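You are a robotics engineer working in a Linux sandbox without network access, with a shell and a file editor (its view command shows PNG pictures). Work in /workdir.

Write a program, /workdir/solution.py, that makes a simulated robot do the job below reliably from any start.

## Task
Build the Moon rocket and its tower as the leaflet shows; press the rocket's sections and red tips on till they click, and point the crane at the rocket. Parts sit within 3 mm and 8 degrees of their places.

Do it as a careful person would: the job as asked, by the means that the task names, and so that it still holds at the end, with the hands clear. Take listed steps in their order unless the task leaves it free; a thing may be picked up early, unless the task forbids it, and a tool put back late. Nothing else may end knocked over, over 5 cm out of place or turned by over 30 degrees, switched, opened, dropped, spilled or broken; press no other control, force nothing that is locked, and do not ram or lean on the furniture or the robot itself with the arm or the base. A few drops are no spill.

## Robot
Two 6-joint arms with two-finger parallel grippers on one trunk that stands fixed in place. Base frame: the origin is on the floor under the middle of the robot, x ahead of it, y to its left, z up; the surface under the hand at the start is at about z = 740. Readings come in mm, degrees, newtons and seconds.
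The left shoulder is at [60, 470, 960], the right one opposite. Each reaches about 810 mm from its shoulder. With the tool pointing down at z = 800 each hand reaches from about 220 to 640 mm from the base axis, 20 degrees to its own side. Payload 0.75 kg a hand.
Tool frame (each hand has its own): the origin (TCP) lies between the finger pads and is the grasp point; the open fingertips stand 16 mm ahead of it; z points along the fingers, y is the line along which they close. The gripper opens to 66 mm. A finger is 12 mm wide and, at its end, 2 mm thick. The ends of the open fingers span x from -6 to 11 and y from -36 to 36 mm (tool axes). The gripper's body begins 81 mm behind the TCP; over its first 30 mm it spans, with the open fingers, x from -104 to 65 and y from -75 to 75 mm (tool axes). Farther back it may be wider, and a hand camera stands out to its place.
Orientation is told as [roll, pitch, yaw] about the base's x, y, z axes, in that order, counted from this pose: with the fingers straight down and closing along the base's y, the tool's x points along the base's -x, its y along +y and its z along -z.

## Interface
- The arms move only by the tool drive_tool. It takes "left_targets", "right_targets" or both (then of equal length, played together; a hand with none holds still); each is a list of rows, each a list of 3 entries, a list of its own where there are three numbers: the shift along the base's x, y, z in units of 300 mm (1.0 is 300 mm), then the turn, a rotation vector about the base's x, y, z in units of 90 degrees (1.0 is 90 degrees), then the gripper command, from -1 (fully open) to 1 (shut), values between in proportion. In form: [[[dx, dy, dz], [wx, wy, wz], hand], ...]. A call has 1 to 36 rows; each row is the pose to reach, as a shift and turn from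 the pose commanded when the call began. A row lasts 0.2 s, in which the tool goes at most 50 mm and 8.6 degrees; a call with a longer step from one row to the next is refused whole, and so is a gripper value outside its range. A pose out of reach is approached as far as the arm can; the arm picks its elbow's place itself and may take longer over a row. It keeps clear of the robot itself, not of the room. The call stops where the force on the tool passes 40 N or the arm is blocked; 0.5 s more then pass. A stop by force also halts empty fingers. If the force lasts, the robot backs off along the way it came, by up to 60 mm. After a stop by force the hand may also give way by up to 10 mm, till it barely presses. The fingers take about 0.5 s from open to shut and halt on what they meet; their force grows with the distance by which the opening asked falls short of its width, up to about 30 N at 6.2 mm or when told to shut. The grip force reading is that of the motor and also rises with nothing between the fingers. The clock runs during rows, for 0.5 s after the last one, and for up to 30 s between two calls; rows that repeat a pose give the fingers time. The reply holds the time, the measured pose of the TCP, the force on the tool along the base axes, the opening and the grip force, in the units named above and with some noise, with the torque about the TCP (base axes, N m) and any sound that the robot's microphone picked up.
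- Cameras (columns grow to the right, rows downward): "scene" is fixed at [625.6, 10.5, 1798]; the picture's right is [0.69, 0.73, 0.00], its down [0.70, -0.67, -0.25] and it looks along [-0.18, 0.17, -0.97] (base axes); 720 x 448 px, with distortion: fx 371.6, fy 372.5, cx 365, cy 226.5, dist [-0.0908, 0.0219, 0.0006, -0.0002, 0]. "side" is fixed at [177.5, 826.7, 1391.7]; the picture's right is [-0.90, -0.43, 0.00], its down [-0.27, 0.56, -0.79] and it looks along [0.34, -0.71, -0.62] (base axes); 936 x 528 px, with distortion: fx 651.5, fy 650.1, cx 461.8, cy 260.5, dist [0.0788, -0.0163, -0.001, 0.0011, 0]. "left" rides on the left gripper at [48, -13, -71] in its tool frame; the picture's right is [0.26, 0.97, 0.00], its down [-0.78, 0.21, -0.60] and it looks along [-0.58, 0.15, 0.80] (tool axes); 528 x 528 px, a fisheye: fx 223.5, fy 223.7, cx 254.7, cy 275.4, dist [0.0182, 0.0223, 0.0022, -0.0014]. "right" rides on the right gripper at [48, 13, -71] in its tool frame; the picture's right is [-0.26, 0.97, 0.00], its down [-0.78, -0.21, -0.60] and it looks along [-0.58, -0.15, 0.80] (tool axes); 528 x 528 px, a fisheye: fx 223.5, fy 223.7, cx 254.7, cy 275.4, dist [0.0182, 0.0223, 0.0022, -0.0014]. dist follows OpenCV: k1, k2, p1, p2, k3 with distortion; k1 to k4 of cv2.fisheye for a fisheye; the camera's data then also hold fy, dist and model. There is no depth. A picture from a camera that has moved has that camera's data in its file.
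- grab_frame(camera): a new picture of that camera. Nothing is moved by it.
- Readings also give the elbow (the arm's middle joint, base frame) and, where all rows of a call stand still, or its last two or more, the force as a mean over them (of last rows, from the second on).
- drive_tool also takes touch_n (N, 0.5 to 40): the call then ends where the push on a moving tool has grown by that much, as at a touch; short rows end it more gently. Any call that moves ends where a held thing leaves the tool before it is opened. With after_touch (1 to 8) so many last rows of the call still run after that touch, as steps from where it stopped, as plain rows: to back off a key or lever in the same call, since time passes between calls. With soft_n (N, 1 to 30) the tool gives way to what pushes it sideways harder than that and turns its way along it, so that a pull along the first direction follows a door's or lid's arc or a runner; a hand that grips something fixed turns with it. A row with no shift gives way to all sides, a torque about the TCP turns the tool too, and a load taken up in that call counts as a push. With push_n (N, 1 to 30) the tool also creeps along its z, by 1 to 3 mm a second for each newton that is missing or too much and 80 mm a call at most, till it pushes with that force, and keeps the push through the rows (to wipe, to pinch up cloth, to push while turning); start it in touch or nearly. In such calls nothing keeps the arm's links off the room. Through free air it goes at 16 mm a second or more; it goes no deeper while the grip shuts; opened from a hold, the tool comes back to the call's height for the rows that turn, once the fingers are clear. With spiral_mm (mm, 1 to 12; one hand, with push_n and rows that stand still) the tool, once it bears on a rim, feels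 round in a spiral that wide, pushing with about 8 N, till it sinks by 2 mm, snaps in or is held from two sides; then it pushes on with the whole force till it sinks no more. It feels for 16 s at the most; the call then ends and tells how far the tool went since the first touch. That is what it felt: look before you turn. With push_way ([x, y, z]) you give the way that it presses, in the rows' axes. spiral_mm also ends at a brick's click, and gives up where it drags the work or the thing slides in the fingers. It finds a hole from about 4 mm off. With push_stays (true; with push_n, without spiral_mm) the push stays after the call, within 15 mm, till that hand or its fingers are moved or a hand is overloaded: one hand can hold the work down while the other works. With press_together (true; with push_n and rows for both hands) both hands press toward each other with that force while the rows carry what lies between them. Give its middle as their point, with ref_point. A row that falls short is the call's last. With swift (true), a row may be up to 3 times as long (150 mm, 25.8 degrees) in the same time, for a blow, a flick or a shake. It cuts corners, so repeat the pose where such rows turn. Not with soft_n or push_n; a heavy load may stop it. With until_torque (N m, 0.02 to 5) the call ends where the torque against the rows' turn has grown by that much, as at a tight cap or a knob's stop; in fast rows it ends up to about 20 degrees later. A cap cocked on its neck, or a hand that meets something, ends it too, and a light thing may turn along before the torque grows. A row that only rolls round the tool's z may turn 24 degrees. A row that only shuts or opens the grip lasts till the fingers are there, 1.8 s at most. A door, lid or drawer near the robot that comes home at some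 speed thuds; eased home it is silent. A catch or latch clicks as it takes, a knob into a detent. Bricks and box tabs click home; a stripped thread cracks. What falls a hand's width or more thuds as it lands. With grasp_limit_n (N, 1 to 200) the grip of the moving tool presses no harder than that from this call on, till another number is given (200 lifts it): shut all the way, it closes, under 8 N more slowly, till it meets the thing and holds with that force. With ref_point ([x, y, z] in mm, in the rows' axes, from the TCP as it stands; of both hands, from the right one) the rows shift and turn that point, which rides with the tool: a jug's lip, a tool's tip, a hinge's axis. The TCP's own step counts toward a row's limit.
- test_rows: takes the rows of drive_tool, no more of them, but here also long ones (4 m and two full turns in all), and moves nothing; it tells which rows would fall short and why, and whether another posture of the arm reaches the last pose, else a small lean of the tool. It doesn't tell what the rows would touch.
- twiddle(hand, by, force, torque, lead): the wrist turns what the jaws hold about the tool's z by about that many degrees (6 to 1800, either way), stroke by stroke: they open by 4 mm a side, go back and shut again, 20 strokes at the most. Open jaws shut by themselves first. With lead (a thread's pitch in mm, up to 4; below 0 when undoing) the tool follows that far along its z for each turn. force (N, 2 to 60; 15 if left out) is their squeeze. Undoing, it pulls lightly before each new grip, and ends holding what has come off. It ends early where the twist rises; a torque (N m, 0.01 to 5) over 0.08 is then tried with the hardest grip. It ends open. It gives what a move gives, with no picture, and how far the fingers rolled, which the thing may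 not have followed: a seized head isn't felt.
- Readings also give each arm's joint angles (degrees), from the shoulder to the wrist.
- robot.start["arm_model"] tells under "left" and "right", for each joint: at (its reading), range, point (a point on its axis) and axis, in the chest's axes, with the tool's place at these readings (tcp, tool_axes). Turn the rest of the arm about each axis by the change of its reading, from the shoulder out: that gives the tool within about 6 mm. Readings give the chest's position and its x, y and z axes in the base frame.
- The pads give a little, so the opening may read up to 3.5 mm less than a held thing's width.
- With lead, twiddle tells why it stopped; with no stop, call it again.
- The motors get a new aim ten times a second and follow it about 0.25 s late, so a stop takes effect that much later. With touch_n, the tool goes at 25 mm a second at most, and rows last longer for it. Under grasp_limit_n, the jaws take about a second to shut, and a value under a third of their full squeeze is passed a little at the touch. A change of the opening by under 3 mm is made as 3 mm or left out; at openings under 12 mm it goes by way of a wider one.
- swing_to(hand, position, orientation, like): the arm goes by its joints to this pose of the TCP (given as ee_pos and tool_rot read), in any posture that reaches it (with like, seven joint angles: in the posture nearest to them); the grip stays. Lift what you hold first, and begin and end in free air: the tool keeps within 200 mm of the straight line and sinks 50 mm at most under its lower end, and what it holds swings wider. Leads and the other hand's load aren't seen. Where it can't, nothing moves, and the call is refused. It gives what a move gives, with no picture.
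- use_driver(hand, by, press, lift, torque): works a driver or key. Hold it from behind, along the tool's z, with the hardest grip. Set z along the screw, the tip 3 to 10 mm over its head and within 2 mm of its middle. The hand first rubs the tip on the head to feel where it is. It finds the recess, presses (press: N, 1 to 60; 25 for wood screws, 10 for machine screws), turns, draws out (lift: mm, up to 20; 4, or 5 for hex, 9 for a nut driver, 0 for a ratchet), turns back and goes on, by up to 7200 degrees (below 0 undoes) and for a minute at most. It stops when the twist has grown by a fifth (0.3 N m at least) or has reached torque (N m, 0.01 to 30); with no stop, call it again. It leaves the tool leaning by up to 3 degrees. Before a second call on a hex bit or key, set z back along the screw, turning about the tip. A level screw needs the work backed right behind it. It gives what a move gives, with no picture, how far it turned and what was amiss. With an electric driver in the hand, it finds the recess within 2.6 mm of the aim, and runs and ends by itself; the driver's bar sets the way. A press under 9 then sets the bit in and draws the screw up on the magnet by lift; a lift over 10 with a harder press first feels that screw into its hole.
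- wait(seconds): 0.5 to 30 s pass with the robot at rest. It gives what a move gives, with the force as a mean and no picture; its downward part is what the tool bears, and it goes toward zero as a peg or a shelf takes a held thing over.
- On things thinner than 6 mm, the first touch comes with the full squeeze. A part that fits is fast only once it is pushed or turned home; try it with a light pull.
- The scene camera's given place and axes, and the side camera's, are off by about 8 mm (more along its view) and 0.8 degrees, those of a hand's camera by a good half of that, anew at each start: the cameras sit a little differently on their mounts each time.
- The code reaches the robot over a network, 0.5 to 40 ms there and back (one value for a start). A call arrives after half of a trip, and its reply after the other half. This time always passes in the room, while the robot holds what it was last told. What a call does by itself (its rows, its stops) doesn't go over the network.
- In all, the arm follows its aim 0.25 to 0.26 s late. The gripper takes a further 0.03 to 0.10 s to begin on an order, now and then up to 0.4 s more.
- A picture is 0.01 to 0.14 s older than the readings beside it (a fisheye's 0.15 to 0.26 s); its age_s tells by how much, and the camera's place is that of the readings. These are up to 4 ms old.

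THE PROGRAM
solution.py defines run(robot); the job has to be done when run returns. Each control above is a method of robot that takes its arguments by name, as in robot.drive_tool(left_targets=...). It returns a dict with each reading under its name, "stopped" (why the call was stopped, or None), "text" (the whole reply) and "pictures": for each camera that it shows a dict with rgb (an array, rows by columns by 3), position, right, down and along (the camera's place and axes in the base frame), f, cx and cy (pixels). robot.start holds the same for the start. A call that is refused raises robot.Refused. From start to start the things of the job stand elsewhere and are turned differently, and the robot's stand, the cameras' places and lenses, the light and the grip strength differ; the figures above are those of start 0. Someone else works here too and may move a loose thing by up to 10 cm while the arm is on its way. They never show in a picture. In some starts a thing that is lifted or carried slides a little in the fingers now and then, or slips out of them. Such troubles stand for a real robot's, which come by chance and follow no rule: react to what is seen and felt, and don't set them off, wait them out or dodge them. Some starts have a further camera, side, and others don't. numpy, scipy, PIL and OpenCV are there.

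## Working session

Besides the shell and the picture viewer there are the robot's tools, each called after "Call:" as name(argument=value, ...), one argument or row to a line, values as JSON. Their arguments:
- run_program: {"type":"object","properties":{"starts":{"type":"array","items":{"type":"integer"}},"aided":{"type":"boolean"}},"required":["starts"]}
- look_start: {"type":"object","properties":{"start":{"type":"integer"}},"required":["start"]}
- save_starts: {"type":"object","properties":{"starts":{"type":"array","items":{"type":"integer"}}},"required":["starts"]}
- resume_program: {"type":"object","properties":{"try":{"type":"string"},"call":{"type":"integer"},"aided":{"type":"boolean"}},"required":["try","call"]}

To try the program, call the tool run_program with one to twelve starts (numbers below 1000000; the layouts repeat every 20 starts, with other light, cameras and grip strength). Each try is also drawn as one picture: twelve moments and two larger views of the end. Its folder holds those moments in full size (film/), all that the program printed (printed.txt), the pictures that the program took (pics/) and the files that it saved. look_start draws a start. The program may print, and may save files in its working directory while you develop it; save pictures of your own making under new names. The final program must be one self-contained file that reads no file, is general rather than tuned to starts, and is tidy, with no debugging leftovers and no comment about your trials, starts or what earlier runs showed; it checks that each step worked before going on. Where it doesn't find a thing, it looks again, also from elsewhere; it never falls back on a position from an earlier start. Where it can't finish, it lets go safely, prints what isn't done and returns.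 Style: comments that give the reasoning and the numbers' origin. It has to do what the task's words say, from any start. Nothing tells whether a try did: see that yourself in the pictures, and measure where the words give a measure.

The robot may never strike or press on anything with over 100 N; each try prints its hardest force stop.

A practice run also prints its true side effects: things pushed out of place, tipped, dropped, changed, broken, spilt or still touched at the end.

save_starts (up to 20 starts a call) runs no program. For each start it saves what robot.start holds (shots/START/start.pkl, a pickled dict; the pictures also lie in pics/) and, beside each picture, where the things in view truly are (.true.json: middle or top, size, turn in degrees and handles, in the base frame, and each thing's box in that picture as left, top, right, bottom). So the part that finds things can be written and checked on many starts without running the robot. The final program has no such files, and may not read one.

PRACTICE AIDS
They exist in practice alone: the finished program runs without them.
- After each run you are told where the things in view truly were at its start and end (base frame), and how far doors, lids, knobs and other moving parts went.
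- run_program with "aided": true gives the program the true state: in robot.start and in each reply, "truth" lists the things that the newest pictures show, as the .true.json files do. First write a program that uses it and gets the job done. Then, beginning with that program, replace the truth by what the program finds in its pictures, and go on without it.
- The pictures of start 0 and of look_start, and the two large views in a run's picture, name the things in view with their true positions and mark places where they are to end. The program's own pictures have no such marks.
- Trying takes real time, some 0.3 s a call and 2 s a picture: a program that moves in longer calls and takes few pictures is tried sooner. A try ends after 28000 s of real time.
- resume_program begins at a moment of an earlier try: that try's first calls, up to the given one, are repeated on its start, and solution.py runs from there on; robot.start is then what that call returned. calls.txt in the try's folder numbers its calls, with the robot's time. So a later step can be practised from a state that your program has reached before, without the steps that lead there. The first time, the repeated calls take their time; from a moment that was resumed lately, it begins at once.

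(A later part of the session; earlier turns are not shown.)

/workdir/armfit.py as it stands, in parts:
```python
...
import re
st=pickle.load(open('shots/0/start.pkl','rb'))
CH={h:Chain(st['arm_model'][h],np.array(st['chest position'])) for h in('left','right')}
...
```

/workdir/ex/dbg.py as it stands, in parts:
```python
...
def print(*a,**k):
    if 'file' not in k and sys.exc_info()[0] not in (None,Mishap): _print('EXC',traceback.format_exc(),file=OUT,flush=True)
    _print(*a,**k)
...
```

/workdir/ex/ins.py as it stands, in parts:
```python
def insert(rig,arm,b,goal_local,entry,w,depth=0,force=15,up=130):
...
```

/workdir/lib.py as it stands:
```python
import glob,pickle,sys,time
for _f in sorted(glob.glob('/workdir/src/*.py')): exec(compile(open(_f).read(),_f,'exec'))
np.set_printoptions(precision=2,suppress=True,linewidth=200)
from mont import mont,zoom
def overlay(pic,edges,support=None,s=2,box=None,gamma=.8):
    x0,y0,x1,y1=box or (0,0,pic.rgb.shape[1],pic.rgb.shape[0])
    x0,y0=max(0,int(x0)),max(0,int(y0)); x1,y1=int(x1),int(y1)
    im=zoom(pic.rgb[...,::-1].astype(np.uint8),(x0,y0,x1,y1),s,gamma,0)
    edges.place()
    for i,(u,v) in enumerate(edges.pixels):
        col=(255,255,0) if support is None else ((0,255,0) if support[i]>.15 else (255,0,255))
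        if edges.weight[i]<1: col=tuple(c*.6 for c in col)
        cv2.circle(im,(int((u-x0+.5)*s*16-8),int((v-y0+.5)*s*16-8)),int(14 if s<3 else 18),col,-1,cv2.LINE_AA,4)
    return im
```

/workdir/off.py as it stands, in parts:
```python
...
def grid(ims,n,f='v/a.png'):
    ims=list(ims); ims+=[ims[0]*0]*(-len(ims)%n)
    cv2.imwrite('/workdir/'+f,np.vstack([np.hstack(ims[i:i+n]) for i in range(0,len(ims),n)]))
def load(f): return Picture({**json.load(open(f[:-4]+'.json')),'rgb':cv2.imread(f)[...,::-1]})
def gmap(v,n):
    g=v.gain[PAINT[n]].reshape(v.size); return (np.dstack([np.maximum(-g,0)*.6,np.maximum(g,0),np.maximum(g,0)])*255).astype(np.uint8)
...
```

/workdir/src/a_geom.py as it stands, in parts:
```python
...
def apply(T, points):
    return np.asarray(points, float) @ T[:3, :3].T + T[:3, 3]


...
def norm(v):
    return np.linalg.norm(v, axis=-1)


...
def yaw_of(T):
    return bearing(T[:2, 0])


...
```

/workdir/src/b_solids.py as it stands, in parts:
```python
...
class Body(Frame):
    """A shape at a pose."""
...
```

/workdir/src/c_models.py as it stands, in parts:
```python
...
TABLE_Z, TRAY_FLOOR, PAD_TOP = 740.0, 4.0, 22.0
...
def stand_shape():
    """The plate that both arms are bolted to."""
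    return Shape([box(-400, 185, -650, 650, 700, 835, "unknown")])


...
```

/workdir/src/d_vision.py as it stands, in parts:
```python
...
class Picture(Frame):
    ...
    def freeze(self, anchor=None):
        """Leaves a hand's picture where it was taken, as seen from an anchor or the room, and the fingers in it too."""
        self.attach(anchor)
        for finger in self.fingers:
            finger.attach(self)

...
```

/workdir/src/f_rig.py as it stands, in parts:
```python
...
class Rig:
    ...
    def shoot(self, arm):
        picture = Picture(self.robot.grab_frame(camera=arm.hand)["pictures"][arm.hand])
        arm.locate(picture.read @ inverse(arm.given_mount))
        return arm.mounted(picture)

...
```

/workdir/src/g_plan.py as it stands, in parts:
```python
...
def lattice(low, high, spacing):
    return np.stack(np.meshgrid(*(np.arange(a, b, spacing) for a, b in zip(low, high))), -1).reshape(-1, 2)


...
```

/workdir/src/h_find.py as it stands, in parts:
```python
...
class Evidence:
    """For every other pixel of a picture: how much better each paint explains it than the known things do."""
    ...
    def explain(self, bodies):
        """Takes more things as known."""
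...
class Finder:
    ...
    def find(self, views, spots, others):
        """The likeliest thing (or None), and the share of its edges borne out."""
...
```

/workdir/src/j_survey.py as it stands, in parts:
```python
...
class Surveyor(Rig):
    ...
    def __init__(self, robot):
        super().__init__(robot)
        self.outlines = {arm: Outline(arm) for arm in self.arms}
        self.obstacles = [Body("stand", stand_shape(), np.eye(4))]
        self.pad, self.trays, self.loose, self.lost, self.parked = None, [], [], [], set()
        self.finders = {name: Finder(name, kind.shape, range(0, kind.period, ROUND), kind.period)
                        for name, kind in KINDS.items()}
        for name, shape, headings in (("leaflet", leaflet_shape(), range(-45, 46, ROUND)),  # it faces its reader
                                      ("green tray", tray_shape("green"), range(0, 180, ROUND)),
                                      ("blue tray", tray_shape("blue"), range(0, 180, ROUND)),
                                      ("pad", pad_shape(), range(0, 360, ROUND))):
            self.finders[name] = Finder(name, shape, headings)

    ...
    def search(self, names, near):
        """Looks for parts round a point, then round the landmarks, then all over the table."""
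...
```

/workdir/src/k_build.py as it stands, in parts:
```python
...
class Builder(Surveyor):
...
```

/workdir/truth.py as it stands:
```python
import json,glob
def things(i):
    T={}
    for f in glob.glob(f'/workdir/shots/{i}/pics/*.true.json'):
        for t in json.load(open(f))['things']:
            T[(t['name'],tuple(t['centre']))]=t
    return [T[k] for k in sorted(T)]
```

```bash
cd /workdir; export OMP_NUM_THREADS=1; cat > tl.py <<'E'
"""landmarks in scene pictures: tl.py FILES"""
from off import *
import truth,re
class R:
    class Refused(Exception): pass
    start=pickle.load(open('shots/0/start.pkl','rb'))
b=Builder(R)
spots = np.insert(lattice((200, -650), (900, 650), 14), 2, TABLE_Z, axis=1)
for fn in sys.argv[1:]:
    n=int(re.search(r'(?:start|shots/)(\d+)',fn).group(1)); TT=truth.things(n%20)
    p=load(fn); p.freeze(); stand=b.obstacles[:1]; found={}; out=[]
    view=Evidence(p,[],stand)
    for name in ("leaflet","green tray","blue tray","pad"):
        where = spots[spots[:, 0] > 480] if name == "leaflet" else spots
        body,share=b.finders[name].find([view],where,stand+list(found.values()))
        if share>(0.4 if name=='leaflet' else 0.6): found[name]=body; view.explain([body])
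        if body is None: out.append(name[0]+' none'); continue
        key={'leaflet':'leaflet','pad':'pad'}.get(name,'tray')
        c=[t for t in TT if key in t['name']]
        m=apply(body.T,body.shape.middle)[:2]
        e=min([norm(m-t['centre'][:2]) for t in c]) if c else -1
        out.append('%s %.2f %s%s'%(name[0],share,'%3.0f'%e if e>=0 else '(%3.0f %4.0f %3.0f)'%(*m,yaw_of(body.T)),' ' if name in found else '!'))
    print('%3d %2d'%(n,n%20),*out,sep=' | ',flush=True)
E
python - <<'E'
import truth
print({t['name'] for i in range(20) for t in truth.things(i)})
E
F=$(for r in runs/0{28,32,33,35,36,37,38,39}_start*; do ls $r/pics/*_scene.png | grep -v 000_ | head -1; done); echo $F | wc -w
(python tl.py $F > o1 2>&1 &); python tl.py shots/2??/pics/000_scene.png > o2 2>&1; sleep 100; sort -k2 -n o1; echo; cat o2
```

```text
{'red tail fin', 'strap-on booster', 'tower section', 'third stage', 'first stage', 'silver capsule', 'tail section', 'black interstage ring', 'yellow crane', 'launch pad', 'second stage'}
36
 60  0 | l 0.67 (808  292  -6)  | g 0.82 (510  393  -1)  | b 0.87 (515 -164  -5)  | p 0.92  17 
 80  0 | l 0.57 (816  283  -6)  | g 0.85 (484  385   0)  | b 0.87 (493 -167 173)  | p 0.95   7 
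 81  1 | l 0.62 (706  200   9)  | g 0.86 (392  336   3)  | b 0.87 (403 -218 176)  | p 0.96   2 
 82  2 | l 0.67 (737  218  10)  | g 0.86 (391  326  -2)  | b 0.88 (401 -220 -179)  | p 0.95   9 
 43  3 | l 0.51 (735  128  15)  | g 0.86 (400  264  -1)  | b 0.85 (401 -301   1)  | p 0.93  23 
 83  3 | l 0.53 (703  100  14)  | g 0.89 (374  253  -2)  | b 0.90 (377 -308   1)  | p 0.94  15 
103  3 | l 0.72 (747   78   6)  | g 0.87 (406  224 178)  | b 0.92 (398 -332 179)  | p 0.95  23 
 64  4 | l 0.80 (836  180 -12)  | g 0.83 (538  271 -179)  | b 0.82 (585 -286   1)  | p 0.95  19 
 64  4 | l 0.80 (836  180 -12)  | g 0.87 (539  271 -179)  | b 0.85 (586 -286 -179)  | p 0.95  19 
104  4 | l 0.44 (840  195 -17)  | g 0.89 (524  280  -1)  | b 0.88 (564 -268   2)  | p 0.95  16 
 45  5 | l 0.54 (810  100  -9)  | g 0.88 (442  254   2)  | b 0.88 (436 -305  -1)  | p 0.90  12 
 85  5 | l 0.50 (786   89  -9)  | g 0.82 (425  236   4)  | b 0.87 (431 -325  -1)  | p 0.96  15 
 26  6 | l 0.55 (750  255   8)  | g 0.86 (420  337   1)  | b 0.87 (428 -213   1)  | p 0.95  18 
 86  6 | l 0.50 (740  235  10)  | g 0.90 (418  324  -1)  | b 0.88 (419 -228   1)  | p 0.96  25 
 27  7 | l 0.55 (782  130  14)  | g 0.87 (435  239   0)  | b 0.87 (441 -306 174)  | p 0.96   8 
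 87  7 | l 0.50 (777  116  16)  | g 0.91 (457  224  -1)  | b 0.88 (459 -323  -6)  | p 0.97  16 
107  7 | l 0.55 (763  127  15)  | g 0.88 (426  234   1)  | b 0.81 (443 -313  -3)  | p 0.95  11 
 48  8 | l 0.59 (824  281   4)  | g 0.88 (535  380  -0)  | b 0.90 (538 -167   1)  | p 0.95   5 
 88  8 | l 0.54 (839  296   3)  | g 0.88 (548  407  -0)  | b 0.82 (546 -155   1)  | p 0.92  16 
108  8 | l 0.59 (807  289  -6)  | g 0.79 (527  385  -1)  | b 0.86 (528 -162   0)  | p 0.96  11 
 49  9 | l 0.52 (734  188   4)  | g 0.89 (426  351  -3)  | b 0.86 (450 -214 173)  | p 0.94   7 
 89  9 | l 0.15 (936   76 -50)! | g 0.67 (418  336  -5)  | b 0.24 (655  628  -2)! | p 0.25 255!
 50 10 | l 0.57 (759  267   8)  | g 0.85 (440  404  -1)  | b 0.88 (457 -155  -0)  | p 0.95  19 
 70 10 | l 0.48 (772  278  17)  | g 0.87 (458  397   0)  | b 0.88 (480 -161   0)  | p 0.94  21 
 90 10 | l 0.59 (769  238  11)  | g 0.92 (442  369  -0)  | b 0.91 (464 -187  -0)  | p 0.96  15 
 51 11 | l 0.54 (785  184 -19)  | g 0.88 (449  332  -0)  | b 0.85 (454 -231   6)  | p 0.94  10 
 91 11 | l 0.66 (755  166 -10)  | g 0.83 (426  326 180)  | b 0.89 (429 -237   4)  | p 0.93  17 
 72 12 | l 0.60 (783  307  -1)  | g 0.85 (403  393   3)  | b 0.87 (399 -168   0)  | p 0.95  13 
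 92 12 | l 0.60 (769  313  -2)  | g 0.77 (390  407   3)  | b 0.87 (374 -156  -0)  | p 0.95  13 
 73 13 | l 0.80 (737  198   6)  | g 0.93 (439  345 180)  | b 0.91 (452 -203  -0)  | p 0.96  13 
 74 14 | l 0.61 (729  298  -5)  | g 0.83 (364  376  -0)  | b 0.86 (375 -178  -4)  | p 0.94  24 
 75 15 | l 0.69 (705  163   5)  | g 0.91 (429  243  -3)  | b 0.91 (463 -311  10)  | p 0.95   2 
 76 16 | l 0.61 (805  237  16)  | g 0.92 (435  328  -0)  | b 0.85 (464 -230 174)  | p 0.96   8 
 77 17 | l 0.61 (715  186 -13)  | g 0.83 (370  262  -1)  | b 0.87 (375 -301 -179)  | p 0.94  21 
 78 18 | l 0.54 (756  266  14)  | g 0.89 (417  358 172)  | b 0.89 (422 -198  -0)  | p 0.96  22 
 79 19 | l 0.60 (692  337  -4)  | g 0.82 (390  417   0)  | b 0.87 (407 -155   0)  | p 0.93  17 

200  0 | l 0.62 (816  285  -6)  | g 0.83 (485  385   1)  | b 0.60 (499 -164  -6)! | p 0.94   3 
201  1 | l 0.54 (700  214   9)  | g 0.76 (379  339   2)  | b 0.73 (391 -217 175)  | p 0.93  16 
202  2 | l 0.78 (674  237   8)  | g 0.84 (356  355  -2)  | b 0.55 (358 -202  -2)! | p 0.90  36 
203  3 | l 0.62 (722   98   2)  | g 0.68 (393  261 177)  | b 0.77 (397 -305 179)  | p 0.44  51!
204  4 | l 0.60 (847  184 -16)  | g 0.93 (532  266 180)  | b 0.91 (575 -284   2)  | p 0.95  20 
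205  5 | l 0.73 (802   67 -10)  | g 0.71 (441  223 -179)  | b 0.82 (442 -337   0)  | p 0.34  34!
206  6 | l 0.53 (757  256  -1)  | g 0.80 (440  349  -0)  | b 0.82 (437 -201   0)  | p 0.95  14 
207  7 | l 0.59 (784  127  15)  | g 0.84 (430  232   1)  | b 0.85 (442 -315  -5)  | p 0.78   8 
208  8 | l 0.55 (832  320  13)  | g 0.80 (544  408   1)  | b 0.80 (548 -149   2)  | p 0.85  22 
209  9 | l 0.62 (739  177   0)  | g 0.74 (418  350 173)  | b 0.89 (438 -224  -5)  | p 0.95   8 
210 10 | l 0.57 (764  251  10)  | g 0.82 (436  379  -1)  | b 0.76 (459 -178   1)  | p 0.90   7 
211 11 | l 0.51 (767  172 -13)  | g 0.91 (447  327   0)  | b 0.85 (449 -233   4)  | p 0.94  10 
212 12 | l 0.54 (753  316  -0)  | g 0.77 (374  400   4)  | b 0.78 (377 -165  -1)  | p 0.66  12 
213 13 | l 0.57 (778  202  -6)  | g 0.82 (444  326  -1)  | b 0.87 (459 -228   1)  | p 0.39  20!
214 14 | l 0.45 (741  294  -4)  | g 0.87 (383  370   0)  | b 0.85 (390 -180  -4)  | p 0.95  16 
215 15 | l 0.57 (724  160   2)  | g 0.86 (423  252  -1)  | b 0.84 (454 -307   9)  | p 0.47  24!
216 16 | l 0.52 (779  220  10)  | g 0.88 (444  333  -1)  | b 0.86 (465 -221  -7)  | p 0.95   4 
217 17 | l 0.58 (739  155  -7)  | g 0.86 (380  232  -1)  | b 0.77 (390 -333   2)  | p 0.92  17 
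```

```bash
cd /workdir; export OMP_NUM_THREADS=1; ls runs/038_start89/pics/*scene.png; python - <<'E'
from off import *
p=load('runs/038_start89/pics/007_scene.png'); p.freeze()
v=Evidence(p,[],[Body('stand',stand_shape(),np.eye(4))])
ims=[p.rgb[...,::-1].astype(np.uint8)]+[cv2.resize(gmap(v,n),None,fx=2,fy=2,interpolation=0) for n in ('white','blue','slate')]
grid(ims,2)
E
head -20 runs/038_start89/log.txt | cut -c1-200
```

```text
runs/038_start89/pics/000_scene.png
runs/038_start89/pics/007_scene.png
runs/038_start89/pics/008_scene.png
   3     7  travel left [ 280.  520. 1040.] [0.2 0.  0.4] q [ 13. -25. 118.  -0.  87.  13.] bias [-0.   0.   0.   0.1 -0.  -0. ]
   4    13  travel right [ 280. -520. 1040.] [1.  1.1 0.3] q [-13. -25. 118.   0.  87. -13.] bias [-0.1 -0.   0.  -0.1  0.1 -0. ]
           FIND leaflet 0.27 [413. 636. 740.] yaw 50 lean 0 views 1 cpu 0.2
           FIND green tray 0.37 [609. 674. 740.] yaw 67 lean 0 views 1 cpu 0.3
           FIND blue tray 0.30 [570. 644. 740.] yaw 149 lean 0 views 1 cpu 0.4
           FIND pad 0.26 [656. 567. 740.] yaw 170 lean 0 views 1 cpu 0.7
           FIND leaflet 0.27 [395. 664. 740.] yaw 42 lean 0 views 1 cpu 0.2
           FIND green tray 0.28 [629. 631. 740.] yaw 79 lean 0 views 1 cpu 0.3
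           FIND blue tray 0.23 [585. 627. 740.] yaw 155 lean 0 views 1 cpu 0.4
           FIND pad 0.22 [651. 565. 740.] yaw -14 lean 0 views 1 cpu 0.7
   7    21  travel left [ 389.  284. 1040.] [-2.2  0.4 -1.9] q [-30.  -3.  98.   0.  75.  -0.] bias [ 0.   0.1 -0.3 -0.   0.1  0. ]
           FIND leaflet 0.09 [537. 712. 740.] yaw -43 lean 0 views 1 cpu 0.3
           FIND green tray 0.50 [ 631. -199.  740.] yaw 116 lean 0 views 1 cpu 0.3
           FIND blue tray 0.86 [ 464. -207.  740.] yaw 178 lean 0 views 1 cpu 0.4
           FIND pad 0.32 [597. 624. 740.] yaw 68 lean 0 views 1 cpu 0.7
   9    27  travel left [ 280.  520. 1040.] [-0.   0.1  0.8] q [ 13. -25. 118.  -0.  87.  13.] bias [-0.   0.1 -0.2  0.1  0.1 -0.1]
  10    31  travel right [ 389. -284. 1040.] [-1.   0.4 -1.3] q [30. -3. 98. -0. 75.  0.] bias [-0.2 -0.1  0.   0.  -0.1 -0.2]
           FIND leaflet 0.20 [440. -71. 740.] yaw 49 lean 0 views 1 cpu 0.5
           FIND green tray 0.79 [439. 318. 740.] yaw 175 lean 0 views 1 cpu 0.4
           FIND pad 0.71 [411.  28. 740.] yaw -158 lean 0 views 1 cpu 0.8
```

View /workdir/v/a.png

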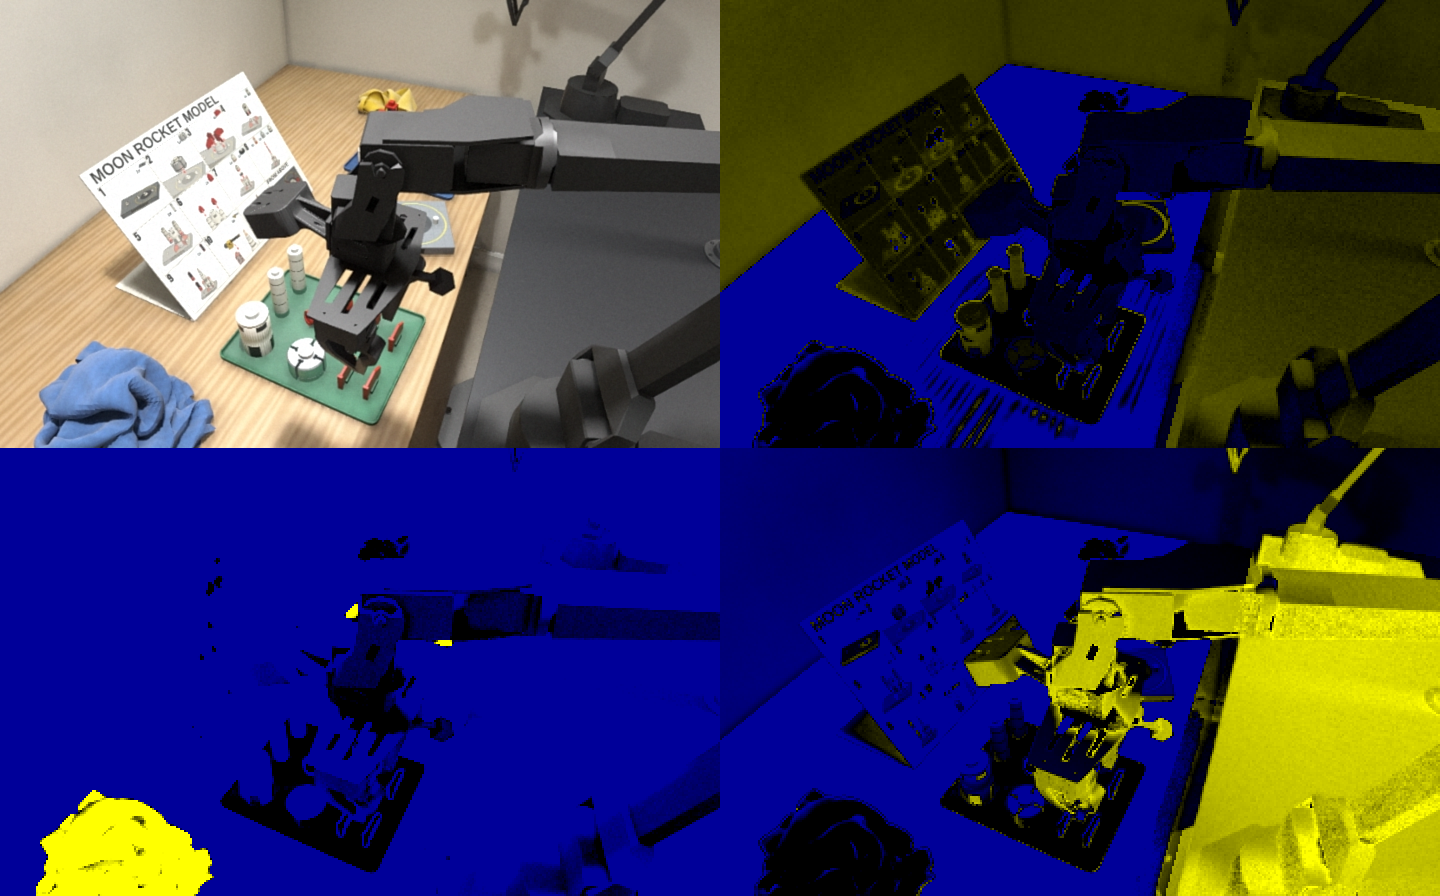

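```bash
cd /workdir; export OMP_NUM_THREADS=1; grep FIND runs/038_start89/log.txt | sed -n 15,24p | cut -c1-150; ls runs/038_start89/pics/*.png | head -14 | tr '\n' ' '; cat > tl2.py <<'E'
"""landmarks in hand pictures: tl2.py FILES"""
from off import *
import truth,re
for fn in sys.argv[1:]:
    n=int(re.search(r'(?:start|shots/)(\d+)',fn).group(1)); TT=truth.things(n%20)
    class R:
        class Refused(Exception): pass
        start=pickle.load(open(f'shots/{n}/start.pkl','rb'))
        @staticmethod
        def grab_frame(camera): return {'pictures':{camera:{**json.load(open(fn[:-4]+'.json')),'rgb':cv2.imread(fn)[...,::-1]}}}
    b=Builder(R); spots = np.insert(lattice((200, -650), (900, 650), 14), 2, TABLE_Z, axis=1)
    p=b.shoot(b.arms['right' in fn.split('/')[-1]]); p.freeze(); stand=b.obstacles[:1]; found={}; out=[]
    view=Evidence(p,[],stand)
    for name in ("leaflet","green tray","blue tray","pad"):
        where = spots[spots[:, 0] > 480] if name == "leaflet" else spots
        body,share=b.finders[name].find([view],where,stand+list(found.values()))
        if share>(0.4 if name=='leaflet' else 0.6): found[name]=body; view.explain([body])
        if body is None: out.append(name[0]+' none'); continue
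        m=apply(body.T,body.shape.middle)[:2]
        out.append('%s %.2f %s%s'%(name[0],share,'(%3.0f %4.0f %4.0f)'%(*m,yaw_of(body.T)),' ' if name in found else '!'))
    print('%3d'%n,fn.split('/')[-1][:9],*out,sep=' | ',flush=True)
E
echo; python tl2.py runs/039_start104/pics/0{11_left,15_right,20_left,25_right,30_left,35_right}.png $(ls runs/038_start89/pics/*t.png | sed -n 3,7p)
```

```text
           FIND pad 0.71 [411.  28. 740.] yaw -158 lean 0 views 1 cpu 0.8
           FIND leaflet 0.33 [375. 507. 740.] yaw 50 lean 0 views 1 cpu 0.3
           FIND leaflet 0.45 [601.  94. 740.] yaw 28 lean 0 views 1 cpu 0.4
           FIND first 0.76 [522. 403. 744.] yaw 2 lean 0 views 12 cpu 3.2
           FIND second 0.76 [ 552. -165.  744.] yaw 2 lean 0 views 12 cpu 3.8
           FIND tail 0.83 [431. 409. 744.] yaw 87 lean 0 views 12 cpu 1.9
           FIND tower 0.87 [ 546. -242.  744.] yaw -5 lean 0 views 12 cpu 1.5
           FIND tower 0.86 [ 540. -302.  744.] yaw -5 lean 0 views 12 cpu 1.7
           FIND booster 0.85 [520. 328. 744.] yaw -2 lean 0 views 12 cpu 0.7
           FIND booster 0.34 [ 508. -214.  759.] yaw 125 lean 90 views 12 cpu 4.1
runs/038_start89/pics/000_left.png runs/038_start89/pics/000_right.png runs/038_start89/pics/000_scene.png runs/038_start89/pics/000_side.png runs/038_start89/pics/007_scene.png runs/038_start89/pics/008_scene.png runs/038_start89/pics/011_left.png runs/038_start89/pics/015_right.png runs/038_start89/pics/020_left.png runs/038_start89/pics/025_right.png runs/038_start89/pics/030_left.png runs/038_start89/pics/032_left.png runs/038_start89/pics/035_left.png runs/038_start89/pics/037_left.png 
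104 | 011_left. | l 0.49 (588 -119   31)  | g 0.75 (568  281   -5)  | b 0.46 (845  574   53)! | p 0.20 (219  183   69)!
104 | 015_right | l 0.46 (699  243   24)  | g 0.69 (530  281    0)  | b 0.83 (579 -267    3)  | p 0.21 (195 -238   83)!
104 | 020_left. | l 0.14 (474  425  -28)! | g 0.46 (571  270   -1)! | b 0.62 (625 -302   -6)  | p 0.23 (203   64   11)!
104 | 025_right | l 0.44 (828  223  -22)  | g 0.45 (530  271    7)! | b 0.71 (554 -299   91)  | p 0.27 (211 -125   92)!
104 | 030_left. | l 0.27 (917  267  -48)! | g 0.62 (578  276    0)  | b 0.39 (842  582   -2)! | p 0.25 (212  127   18)!
104 | 035_right | l 0.37 (728  271   34)! | g 0.73 (558  308   93)  | b 0.60 (582 -264    5)  | p 0.25 (197 -161   69)!
 89 | 011_left. | l 0.42 (701  199   -1)  | g 0.55 (409  351  178)! | b 0.37 (643  663   21)! | p 0.80 (409   50 -154) 
 89 | 015_right | l 0.15 (494 -238   60)! | g 0.83 (436  319   -4)  | b 0.55 (449 -234   -6)! | p 0.71 (411   27 -159) 
 89 | 020_left. | l 0.71 (700  368   -1)  | g 0.75 (428  356   -1)  | b 0.75 (454 -206   -3)  | p 0.88 (400   52 -155) 
 89 | 025_right | l 0.50 (725  173   -7)  | g 0.73 (414  363   85)  | b 0.64 (450 -231  175)  | p 0.88 (412   35 -159) 
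 89 | 030_left. | l 0.76 (703  368   -2)  | g 0.63 (428  356   -1)  | b 0.77 (455 -206   -3)  | p 0.81 (401   53 -155) 
```

```bash
cd /workdir; export OMP_NUM_THREADS=1; python - <<'E'
import json,glob,re,os,numpy as np
seen={}
for f in glob.glob('shots/*/pics/000_scene.json')+glob.glob('runs/*/pics/000_scene.json'):
    n=int(re.search(r'(?:start|shots/)(\d+)',f).group(1)); j=json.load(open(f)); s=f.replace('scene','side')
    seen[n]=(j['position'],j['along'],json.load(open(s))['position'] if os.path.exists(s) else None)
print(len(seen), sum(v[2] is not None for v in seen.values()))
for n,(p,a,s) in sorted(seen.items(),key=lambda kv:kv[1][1][2])[::-1][:22]: print(n,np.round(p),np.round(a,2),s and np.round(s))
print(np.percentile([v[1][2] for v in seen.values()],[0,25,50,75,100]))
E
sed -n 1,197p src/e_arm.py
```

```text
77 77
89 [ 180.  781. 1411.] [ 0.27 -0.71 -0.65] [ 834. -534. 1412.]
12 [ 732.  732. 1497.] [-0.35 -0.58 -0.73] [-483. 1271. 1797.]
208 [ 248. -146. 1720.] [ 0.25  0.31 -0.92] [ 306.  733. 1514.]
77 [-138. -146. 2103.] [ 0.37  0.12 -0.92] [ 218.  534. 1649.]
92 [-139.   22. 2096.] [ 0.38  0.07 -0.92] [ 114.  712. 1587.]
64 [ 175.  403. 2078.] [ 0.28 -0.26 -0.92] [  11. -410. 1561.]
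91 [ 175.  532. 2090.] [ 0.19 -0.33 -0.93] [ 786. -404. 1617.]
27 [ 334. -368. 1701.] [ 0.08  0.37 -0.93] [ 662.  641. 1357.]
8 [ 306. -179. 1722.] [ 0.17  0.33 -0.93] [ 278.  767. 1467.]
11 [ 770.   59. 1775.] [-0.37  0.01 -0.93] [ 406.  842. 1439.]
60 [ 208. -109. 1762.] [ 0.24  0.28 -0.93] [ 871. -232. 1635.]
107 [ 385. -377. 1701.] [ 0.02  0.37 -0.93] [ 135.  612. 1374.]
88 [ 313. -180. 1723.] [ 0.16  0.33 -0.93] [ 824.  604. 1546.]
13 [ 133. -324. 2050.] [ 0.19  0.32 -0.93] [ 554. 1050. 1588.]
5 [ 129.  381. 2087.] [ 0.22 -0.29 -0.93] [ 578.  631. 1527.]
215 [ 178.  251. 1735.] [ 0.23 -0.28 -0.93] [ 601.  617. 1472.]
43 [ 158. -331. 1729.] [ 0.16  0.32 -0.93] [ 860.  506. 1881.]
76 [ 270. -231. 1708.] [ 0.13  0.33 -0.94] [ 143.  475. 1604.]
108 [ 238.    4. 1753.] [ 0.3   0.18 -0.94] [  54.  742. 1885.]
70 [ 259. -182. 1721.] [ 0.13  0.32 -0.94] [ 858. -307. 1524.]
213 [ 216. -211. 1729.] [ 0.16  0.3  -0.94] [ 586.  646. 1516.]
73 [ 715.  131. 1723.] [-0.33 -0.07 -0.94] [  91.  732. 1351.]
[-0.9948 -0.982  -0.9598 -0.9378 -0.6493]
# ------------------------------------------------------------------ the arm's chain

OPEN = 66.0
TOOL_DOWN = pose(axes=np.diag([-1.0, 1.0, -1.0]))


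def tool_pose(place, angles):
    """A pose from the position and the roll, pitch and yaw of the readings."""
    return pose(place, Rotation.from_euler("xyz", angles, degrees=True).as_matrix()) @ TOOL_DOWN


class Chain:
    """One arm's kinematics, with its lengths and ranges from robot.start["arm_model"].

    The six angles (radians) are the heading of the arm, the pitch of the upper arm from upright,
    the elbow, the forearm's roll, the wrist's pitch and the tool's roll, the same way round for both arms."""

    def __init__(self, model, chest):
        joints = [0, 1, 3, 4, 5, 6]  # the third entry of the model is a joint that these arms lack
        points, at = np.array(model["point"]) + chest, np.radians(model["at"])
        self.shoulder = points[1]
        self.upper, self.fore = norm(points[3] - points[1]), norm(points[5] - points[3])
        self.hand = norm(np.array(model["tcp"]) + chest - points[5])
        # The upper arm is cranked: shoulder and elbow aren't in line with its joint's zero.
        self.crank = np.arccos((points[3, 2] - points[1, 2]) / self.upper)
        heading = at[0] * model["axis"][0][2]
        self.crank *= np.sign((points[3] - points[1])[:2] @ (np.cos(heading), np.sin(heading)))
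        self.crank -= at[1]
        self.limits = np.radians(model["range"])[joints]

    def frames(self, q):
        """Each joint's point and axis, and the tool's pose."""
        def about(axis, angle):
            return rotation(np.eye(3)[axis] * angle)

        waist = about(2, q[0])
        elbow = self.shoulder + waist @ about(1, q[1] + self.crank) @ (0, 0, self.upper)
        fore = waist @ about(1, q[1] + q[2] - np.pi / 2)
        wrist = elbow + fore[:, 0] * self.fore
        rolled = fore @ about(0, q[3])
        hand = rolled @ about(1, q[4]) @ about(0, q[5])
        tool = pose(wrist + hand[:, 0] * self.hand, np.c_[-hand[:, 2], hand[:, 1], hand[:, 0]])
        points = np.array([self.shoulder, self.shoulder, elbow, wrist, wrist, wrist])
        axes = np.array([(0, 0, 1), waist[:, 1], waist[:, 1], fore[:, 0], rolled[:, 1], hand[:, 0]])
        return points, axes, tool

    def jacobian(self, q):
        points, axes, tool = self.frames(q)
        return np.c_[np.cross(axes, tool[:3, 3] - points), axes].T

    def burden(self, q):
        """The torques (N m) that the links' weights put on the joints, from a guess at their masses."""
        points, axes, tool = self.frames(q)
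        links = (1, (points[1] + points[2]) / 2, 7.8), (2, 0.4 * points[2] + 0.6 * points[3], 7.2), \
            (5, points[3] + 90 * tool[:3, 2] - 10 * tool[:3, 0], 6.5)  # the last joint before it, its middle, N
        return sum((np.cross(middle - points, (0, 0, -weight / 1000)) * axes).sum(1) * (np.arange(6) <= joint)
                   for joint, middle, weight in links)

    def wrist(self, T):
        return T[..., :3, 3] - self.hand * T[..., :3, 2] - self.shoulder

    def stretch(self, T):
        """The wrist's distance from the shoulder, as a share of the longest."""
        return norm(self.wrist(T)) / (self.upper + self.fore)

    def angles(self, T):
        """The angles for one or many tool poses. Too far a wrist gives an all but straight arm.

        The elbow is up and the wrist's pitch positive, so no way between two postures crosses a singular one."""
        wrist = self.wrist(T)
        far = np.minimum(norm(wrist), 0.998 * (self.upper + self.fore))
        heading, rise = np.arctan2(wrist[..., 1], wrist[..., 0]), np.arctan2(wrist[..., 2], norm(wrist[..., :2]))
        upper = rise + np.arccos(np.clip((self.upper ** 2 + far ** 2 - self.fore ** 2) / (2 * self.upper * far), -1, 1))
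        fore = rise - np.arccos(np.clip((self.fore ** 2 + far ** 2 - self.upper ** 2) / (2 * self.fore * far), -1, 1))
        along = np.stack([np.cos(heading) * np.cos(fore), np.sin(heading) * np.cos(fore), np.sin(fore)], -1)
        left = np.stack([-np.sin(heading), np.cos(heading), 0 * heading], -1)
        hand = np.stack([along, left, np.cross(along, left)], -2) @ T[..., :3, :3]
        lift = np.pi / 2 - upper - self.crank
        return np.stack([heading, lift, np.pi / 2 - fore - lift, np.arctan2(hand[..., 1, 2], -hand[..., 2, 2]),
                         np.arccos(np.clip(hand[..., 0, 2], -1, 1)), np.arctan2(hand[..., 0, 1], -hand[..., 0, 0])], -1)


class Arm(Frame):
    """An arm with its hand. T is the tool's true pose, as far as the pictures have told it."""

    # What makes the readings wrong: offsets of the six joints, of the shoulder's place and of the
    # tool, and a small remainder that changes with the posture.
    DOUBT = np.r_[np.radians([1.2, 1, 1, 2.5, 2.5, 3.5]), 4, 4, 4, 0.7, 0.7, 0.7, np.radians([0.2, 0.2, 0.2]),
                  0.9, 0.9, 0.9, np.radians([0.2, 0.2, 0.2])]
    REMAINDER = slice(15, 21)
    # Measured from commands and readings: a joint hangs by SAG for each N m that it bears, and friction lets it
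    # trail its command whichever way it last went, by PLAY and by DRAG for each N m.
    SAG = np.radians([0, 0.185, 0.165, 1, 0.45, 0])
    PLAY = np.radians([0.25, 0.2, 0.35, 0.08, 0.06, 0.25])
    DRAG = np.radians([0, 0.075, 0, 0, 0, 0])
    # N mm for each radian that a joint is kept from its command, from the force readings in a press.
    STIFFNESS = 1000 * np.array([85, 265, 227, 54, 70, 20])

    def __init__(self, hand, start):
        self.hand, self.side = hand, 1 if hand == "left" else -1
        model, chest = start["arm_model"][hand], np.array(start["chest position"])
        self.chain = Chain(model, chest)
        self.error = np.zeros(len(self.DOUBT))
        super().__init__(np.eye(4))
        tool = pose(np.array(model["tcp"]) + chest, Rotation.from_matrix(np.array(model["tool_axes"]).T).as_matrix())
        self.given_mount = inverse(tool) @ Picture(start["pictures"][hand]).read
        self.mount = self.given_mount
        self.held, self.opening = None, OPEN
        self.read(start)
        self.take_over(self.chain.frames(self.q)[2], sure=False)
        # The camera sits a little off its told place (4 mm, half a degree); the fingers in its picture show how.
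        picture = self.mounted(Picture(start["pictures"][hand]))
        blades, free = picture.fingers[:4:2], {picture: spread(4, 4, 4, 0.35, 0.35, 0.35)}
        Fit([picture], [], blades, free, reach=(30, 10, 4), guesses=3000)
        self.mount = picture.local

    def mounted(self, picture):
        """Makes a picture of this hand's camera ride on the hand, with the fingers as they are now."""
        picture.parent, picture.local = self, self.mount
        picture.fingers = [Body("finger", shape, self.T @ shift(0, side * self.width / 2, 0), self)
                           for side in (-1, 1) for shape in FINGERS[side]] + [Body("rail", RAIL, self.T, self)]
        return picture

    def take_over(self, command, sure):
        """Goes on from a command that the robot has set by itself."""
        self.command, self.sure, self.slack, self.bias = command, sure, np.zeros(6), np.zeros(6)

    def lead(self, q, slack):
        """How far the command must lead the joints, when they have taken up this share (-1 to 1) of their play."""
        burden = self.chain.burden(q)
        return -self.SAG * burden + slack * (self.PLAY + self.DRAG * abs(burden))

    def read(self, reply):
        self.width, self.force = reply[self.hand + "_gripper_width"], np.array(reply[self.hand + "_wrist_force"])
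        self.locate(tool_pose(reply[self.hand + "_ee_pos"], reply[self.hand + "_tool_rot"]))

    def locate(self, reading=None):
        if reading is not None:
            self.q = self.chain.angles(reading)
        self.T = self.tool_at(self.q)

    def tool_at(self, q):
        """The tool's true pose where the joints read q."""
        joints, place, tool, remainder = np.split(self.error, (6, 9, 15))
        return nudge(self.chain.frames(q + joints)[2] @ nudge(np.eye(4), tool), remainder + np.r_[place, 0, 0, 0])

    def angles(self, T):
        """What the joints must read for the tool to be truly at T (one pose or many)."""
        joints, place, tool, remainder = np.split(self.error, (6, 9, 15))
        T = T.copy()
        T[..., :3, 3] -= place + remainder[:3]
        T[..., :3, :3] = rotation(-remainder[3:]) @ T[..., :3, :3]
        return self.chain.angles(T @ inverse(nudge(np.eye(4), tool))) - joints

    def sensitivity(self):
        """The step of the tool's pose for a unit of each error."""
        return np.c_[self.chain.jacobian(self.q + self.error[:6]), np.eye(6, 3), np.kron(np.eye(2), self.T[:3, :3]),
                     np.eye(6)]

    def feasible(self, q):
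        """The nearest angles within the joints' ranges, with a degree to spare for the lead of the command."""
        return np.clip(q, *(self.chain.limits + np.radians([1, -1])).T)

    def line(self, start, goal, stride):
        """Joint angles along a straight way between poses, in steps of at most stride (mm, or sixths of a degree)."""
        step = gap(start, goal)
        count = int(max(norm(step[:3]), 6 * np.degrees(norm(step[3:]))) / stride) + 1
        return list(self.feasible(self.angles(np.array([nudge(start, step * k / count) for k in range(1, count + 1)]))))

    def sweep(self, start, goal):
        """Joint angles that turn evenly from one posture to another, in steps well within a row's limit."""
        step = goal - start
        rates = np.array([self.chain.jacobian(start + share * step) @ step for share in (0, 0.25, 0.5, 0.75, 1)])
        way, angle = norm(rates[:, :3]).max(), np.degrees(max(norm(rates[:, 3:]).max(), abs(step).max()))
        count = int(max(way / 28, angle / 5.5)) + 1
        return [start + step * k / count for k in range(1, count + 1)]

    def yielding(self):
        """How far each joint's command must be set off for the tool to push straight down with 1 N.

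        Simply commanding a lower pose would push sideways too, by up to half as much."""
        return -self.chain.jacobian(self.q)[2] / self.STIFFNESS

    def commands(self, path, push=0.0):
        """The poses to command so that the joints read these angles in spite of their friction, pushing down (N)."""
        # The robot misses each command by 0.1 degrees or so. A joint that is right already is better left to stick.
        moving = abs(np.array(path) - self.q).max(0) > np.radians(0.06)
        poses, before, pushed = [], self.q, push * self.yielding()
        for q in path:
            self.slack = moving * np.clip(self.slack + (q - before) / np.radians(0.03), -1, 1)
            poses.append(self.chain.frames(q + pushed + self.bias + self.lead(q, self.slack))[2])
            before = q
        return poses

    def row(self, T):
        step = gap(self.command, T)
        return [list(step[:3] / 300), list(np.degrees(step[3:]) / 90), float(1 - 2 * self.opening / OPEN)]
```

```bash
cd /workdir; export OMP_NUM_THREADS=1; (python tl.py shots/2??/pics/000_side.png shots/{89,12,104}/pics/000_{side,scene}.png > o1 2>&1 &); python tl.py shots/{0,1,2,3,4,5,6,7,8,9,10,11,13,14,15,16,17,18,19}/pics/000_side.png > o2 2>&1; sleep 20; cat o1 o2 | sort -k2 -n
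```

```text
  0  0 | l 0.52 (810  278   1)  | g 0.66 (496  387   2)  | b 0.83 (505 -158  -7)  | p 0.95   7 
200  0 | l 0.36 (807  279   1)! | g 0.88 (476  379   1)  | b 0.87 (499 -171 175)  | p 0.95  10 
  1  1 | l 0.39 (691  291   0)! | g 0.92 (394  334   3)  | b 0.88 (406 -225  -4)  | p 0.91   5 
201  1 | l 0.27 (959  353  41)! | g 0.66 (398  347   2)  | b 0.39 (408 -203 174)! | p 0.22 602!
  2  2 | l 0.23 (621 -687 -50)! | g 0.75 (397  351 179)  | b 0.88 (405 -197   1)  | p 0.50  24!
202  2 | l 0.47 (722  327  -1)  | g 0.74 (388  325  -2)  | b 0.67 (391 -239   4)  | p 0.80  17 
  3  3 | l 0.24 (923   45 -38)! | g 0.74 (382  254  -1)  | b 0.80 (381 -310   1)  | p 0.14 379!
203  3 | l 0.33 (680 -752   3)! | g 0.72 (385  238  -1)  | b 0.84 (391 -328  -0)  | p 0.45  67!
  4  4 | l 0.25 (751  642  48)! | g 0.91 (536  285  -0)  | b 0.88 (582 -266   2)  | p 0.97   3 
104  4 | l 0.49 (835  185  -4)  | g 0.66 (533  280   2)  | b 0.56 (570 -275   4)! | p 0.86   8 
104  4 | l 0.56 (835  187  -9)  | g 0.90 (524  281 179)  | b 0.89 (564 -268   2)  | p 0.95  16 
204  4 | l 0.60 (836  194  -5)  | g 0.87 (535  287   1)  | b 0.69 (578 -271   5)  | p 0.86   5 
  5  5 | l 0.41 (788  131 -18)  | g 0.89 (430  235   1)  | b 0.89 (429 -323   1)  | p 0.88  11 
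205  5 | l 0.61 (815  112  -9)  | g 0.50 (440  241   9)! | b 0.89 (448 -316   0)  | p 0.96   8 
  6  6 | l 0.57 (717  404   5)  | g 0.92 (442  334 180)  | b 0.88 (441 -219   0)  | p 0.96   2 
206  6 | l 0.25 (379  638 -33)! | g 0.78 (450  338 -180)  | b 0.76 (447 -211  -0)  | p 0.43 749!
  7  7 | l 0.21 (920   78 -46)! | g 0.80 (420  232  -0)  | b 0.29 (635  488   8)! | p 0.30 106!
207  7 | l 0.37 (782  120  18)! | g 0.92 (440  233   0)  | b 0.91 (448 -310  -5)  | p 0.96   1 
  8  8 | l 0.43 (848  256   5)  | g 0.80 (545  379   1)  | b 0.66 (548 -188   5)  | p 0.65  16 
208  8 | l 0.55 (813  270   9)  | g 0.80 (536  383  -1)  | b 0.60 (526 -160 175)  | p 0.94   6 
  9  9 | l 0.41 (952  573  -2)  | g 0.66 (409  363   0)  | b 0.51 (436 -210  -2)! | p 0.12 494!
 89  9 | l 0.26 (593  456  61)! | g 0.84 (431  340 176)  | b 0.91 (451 -228 174)  | p 0.95   8 
 89  9 | l 0.45 (945 -646 -50)  | g 0.84 (417  339  -5)  | b 0.36 (663  615  -8)! | p 0.38 563!
209  9 | l 0.36 (930  127  -4)! | g 0.75 (420  340 174)  | b 0.77 (438 -230  -5)  | p 0.23 179!
 10 10 | l 0.41 (692  230 -27)  | g 0.82 (443  382  -0)  | b 0.78 (468 -181   0)  | p 0.40   9!
210 10 | l 0.33 (746  265  15)! | g 0.85 (431  383   0)  | b 0.89 (462 -177   0)  | p 0.92   6 
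 11 11 | l 0.54 (763  181 -13)  | g 0.89 (442  335   0)  | b 0.76 (446 -232 -176)  | p 0.93   4 
211 11 | l 0.51 (742  197 -30)  | g 0.83 (445  333  -0)  | b 0.85 (450 -230   4)  | p 0.91   5 
 12 12 | l 0.25 (941  274 -41)! | g 0.84 (403  400   3)  | b 0.43 (621  627   3)! | p 0.38 469!
 12 12 | l 0.52 (761  333  -3)  | g 0.93 (394  414   2)  | b 0.88 (390 -145 178)  | p 0.93  19 
212 12 | l 0.52 (748  295   7)  | g 0.69 (334  387 -178)  | b 0.82 (390 -176  -1)  | p 0.54   9!
 13 13 | l 0.42 (765  178   4)  | g 0.87 (434  333  -1)  | b 0.85 (448 -230  -2)  | p 0.84  10 
213 13 | l 0.47 (762  252   1)  | g 0.79 (435  341   0)  | b 0.81 (457 -207   1)  | p 0.98   8 
 14 14 | l 0.33 (809  232 -19)! | g 0.82 (371  387  -0)  | b 0.68 (377 -168 173)  | p 0.32  96!
214 14 | l 0.33 (761  288  -9)! | g 0.88 (398  374   0)  | b 0.34 (611  621  -5)! | p 0.91  20 
 15 15 | l 0.12 (629  703 -10)! | g 0.62 (441  245  -1)  | b 0.37 (697  501  -9)! | p 0.35 604!
215 15 | l 0.52 (731  196  -3)  | g 0.88 (430  244  -3)  | b 0.89 (460 -311  11)  | p 0.96   1 
 16 16 | l 0.36 (796  220  21)! | g 0.79 (438  328 180)  | b 0.80 (464 -224 175)  | p 0.48   8!
216 16 | l 0.21 (983  222 -33)! | g 0.75 (442  338   0)  | b 0.71 (470 -206 174)  | p 0.29 268!
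 17 17 | l 0.44 (720  159  -3)  | g 0.80 (377  248  -2)  | b 0.84 (377 -321 179)  | p 0.95  10 
217 17 | l 0.59 (755  157  -3)  | g 0.74 (392  247  -1)  | b 0.72 (394 -310   0)  | p 0.49   5!
 18 18 | l 0.15 (956  144  -9)! | g 0.65 (426  330  -5)  | b 0.85 (437 -237  -1)  | p 0.39 245!
 19 19 | l 0.61 (691  300   3)  | g 0.85 (410  390  -2)  | b 0.86 (418 -176   1)  | p 0.33  45!
```

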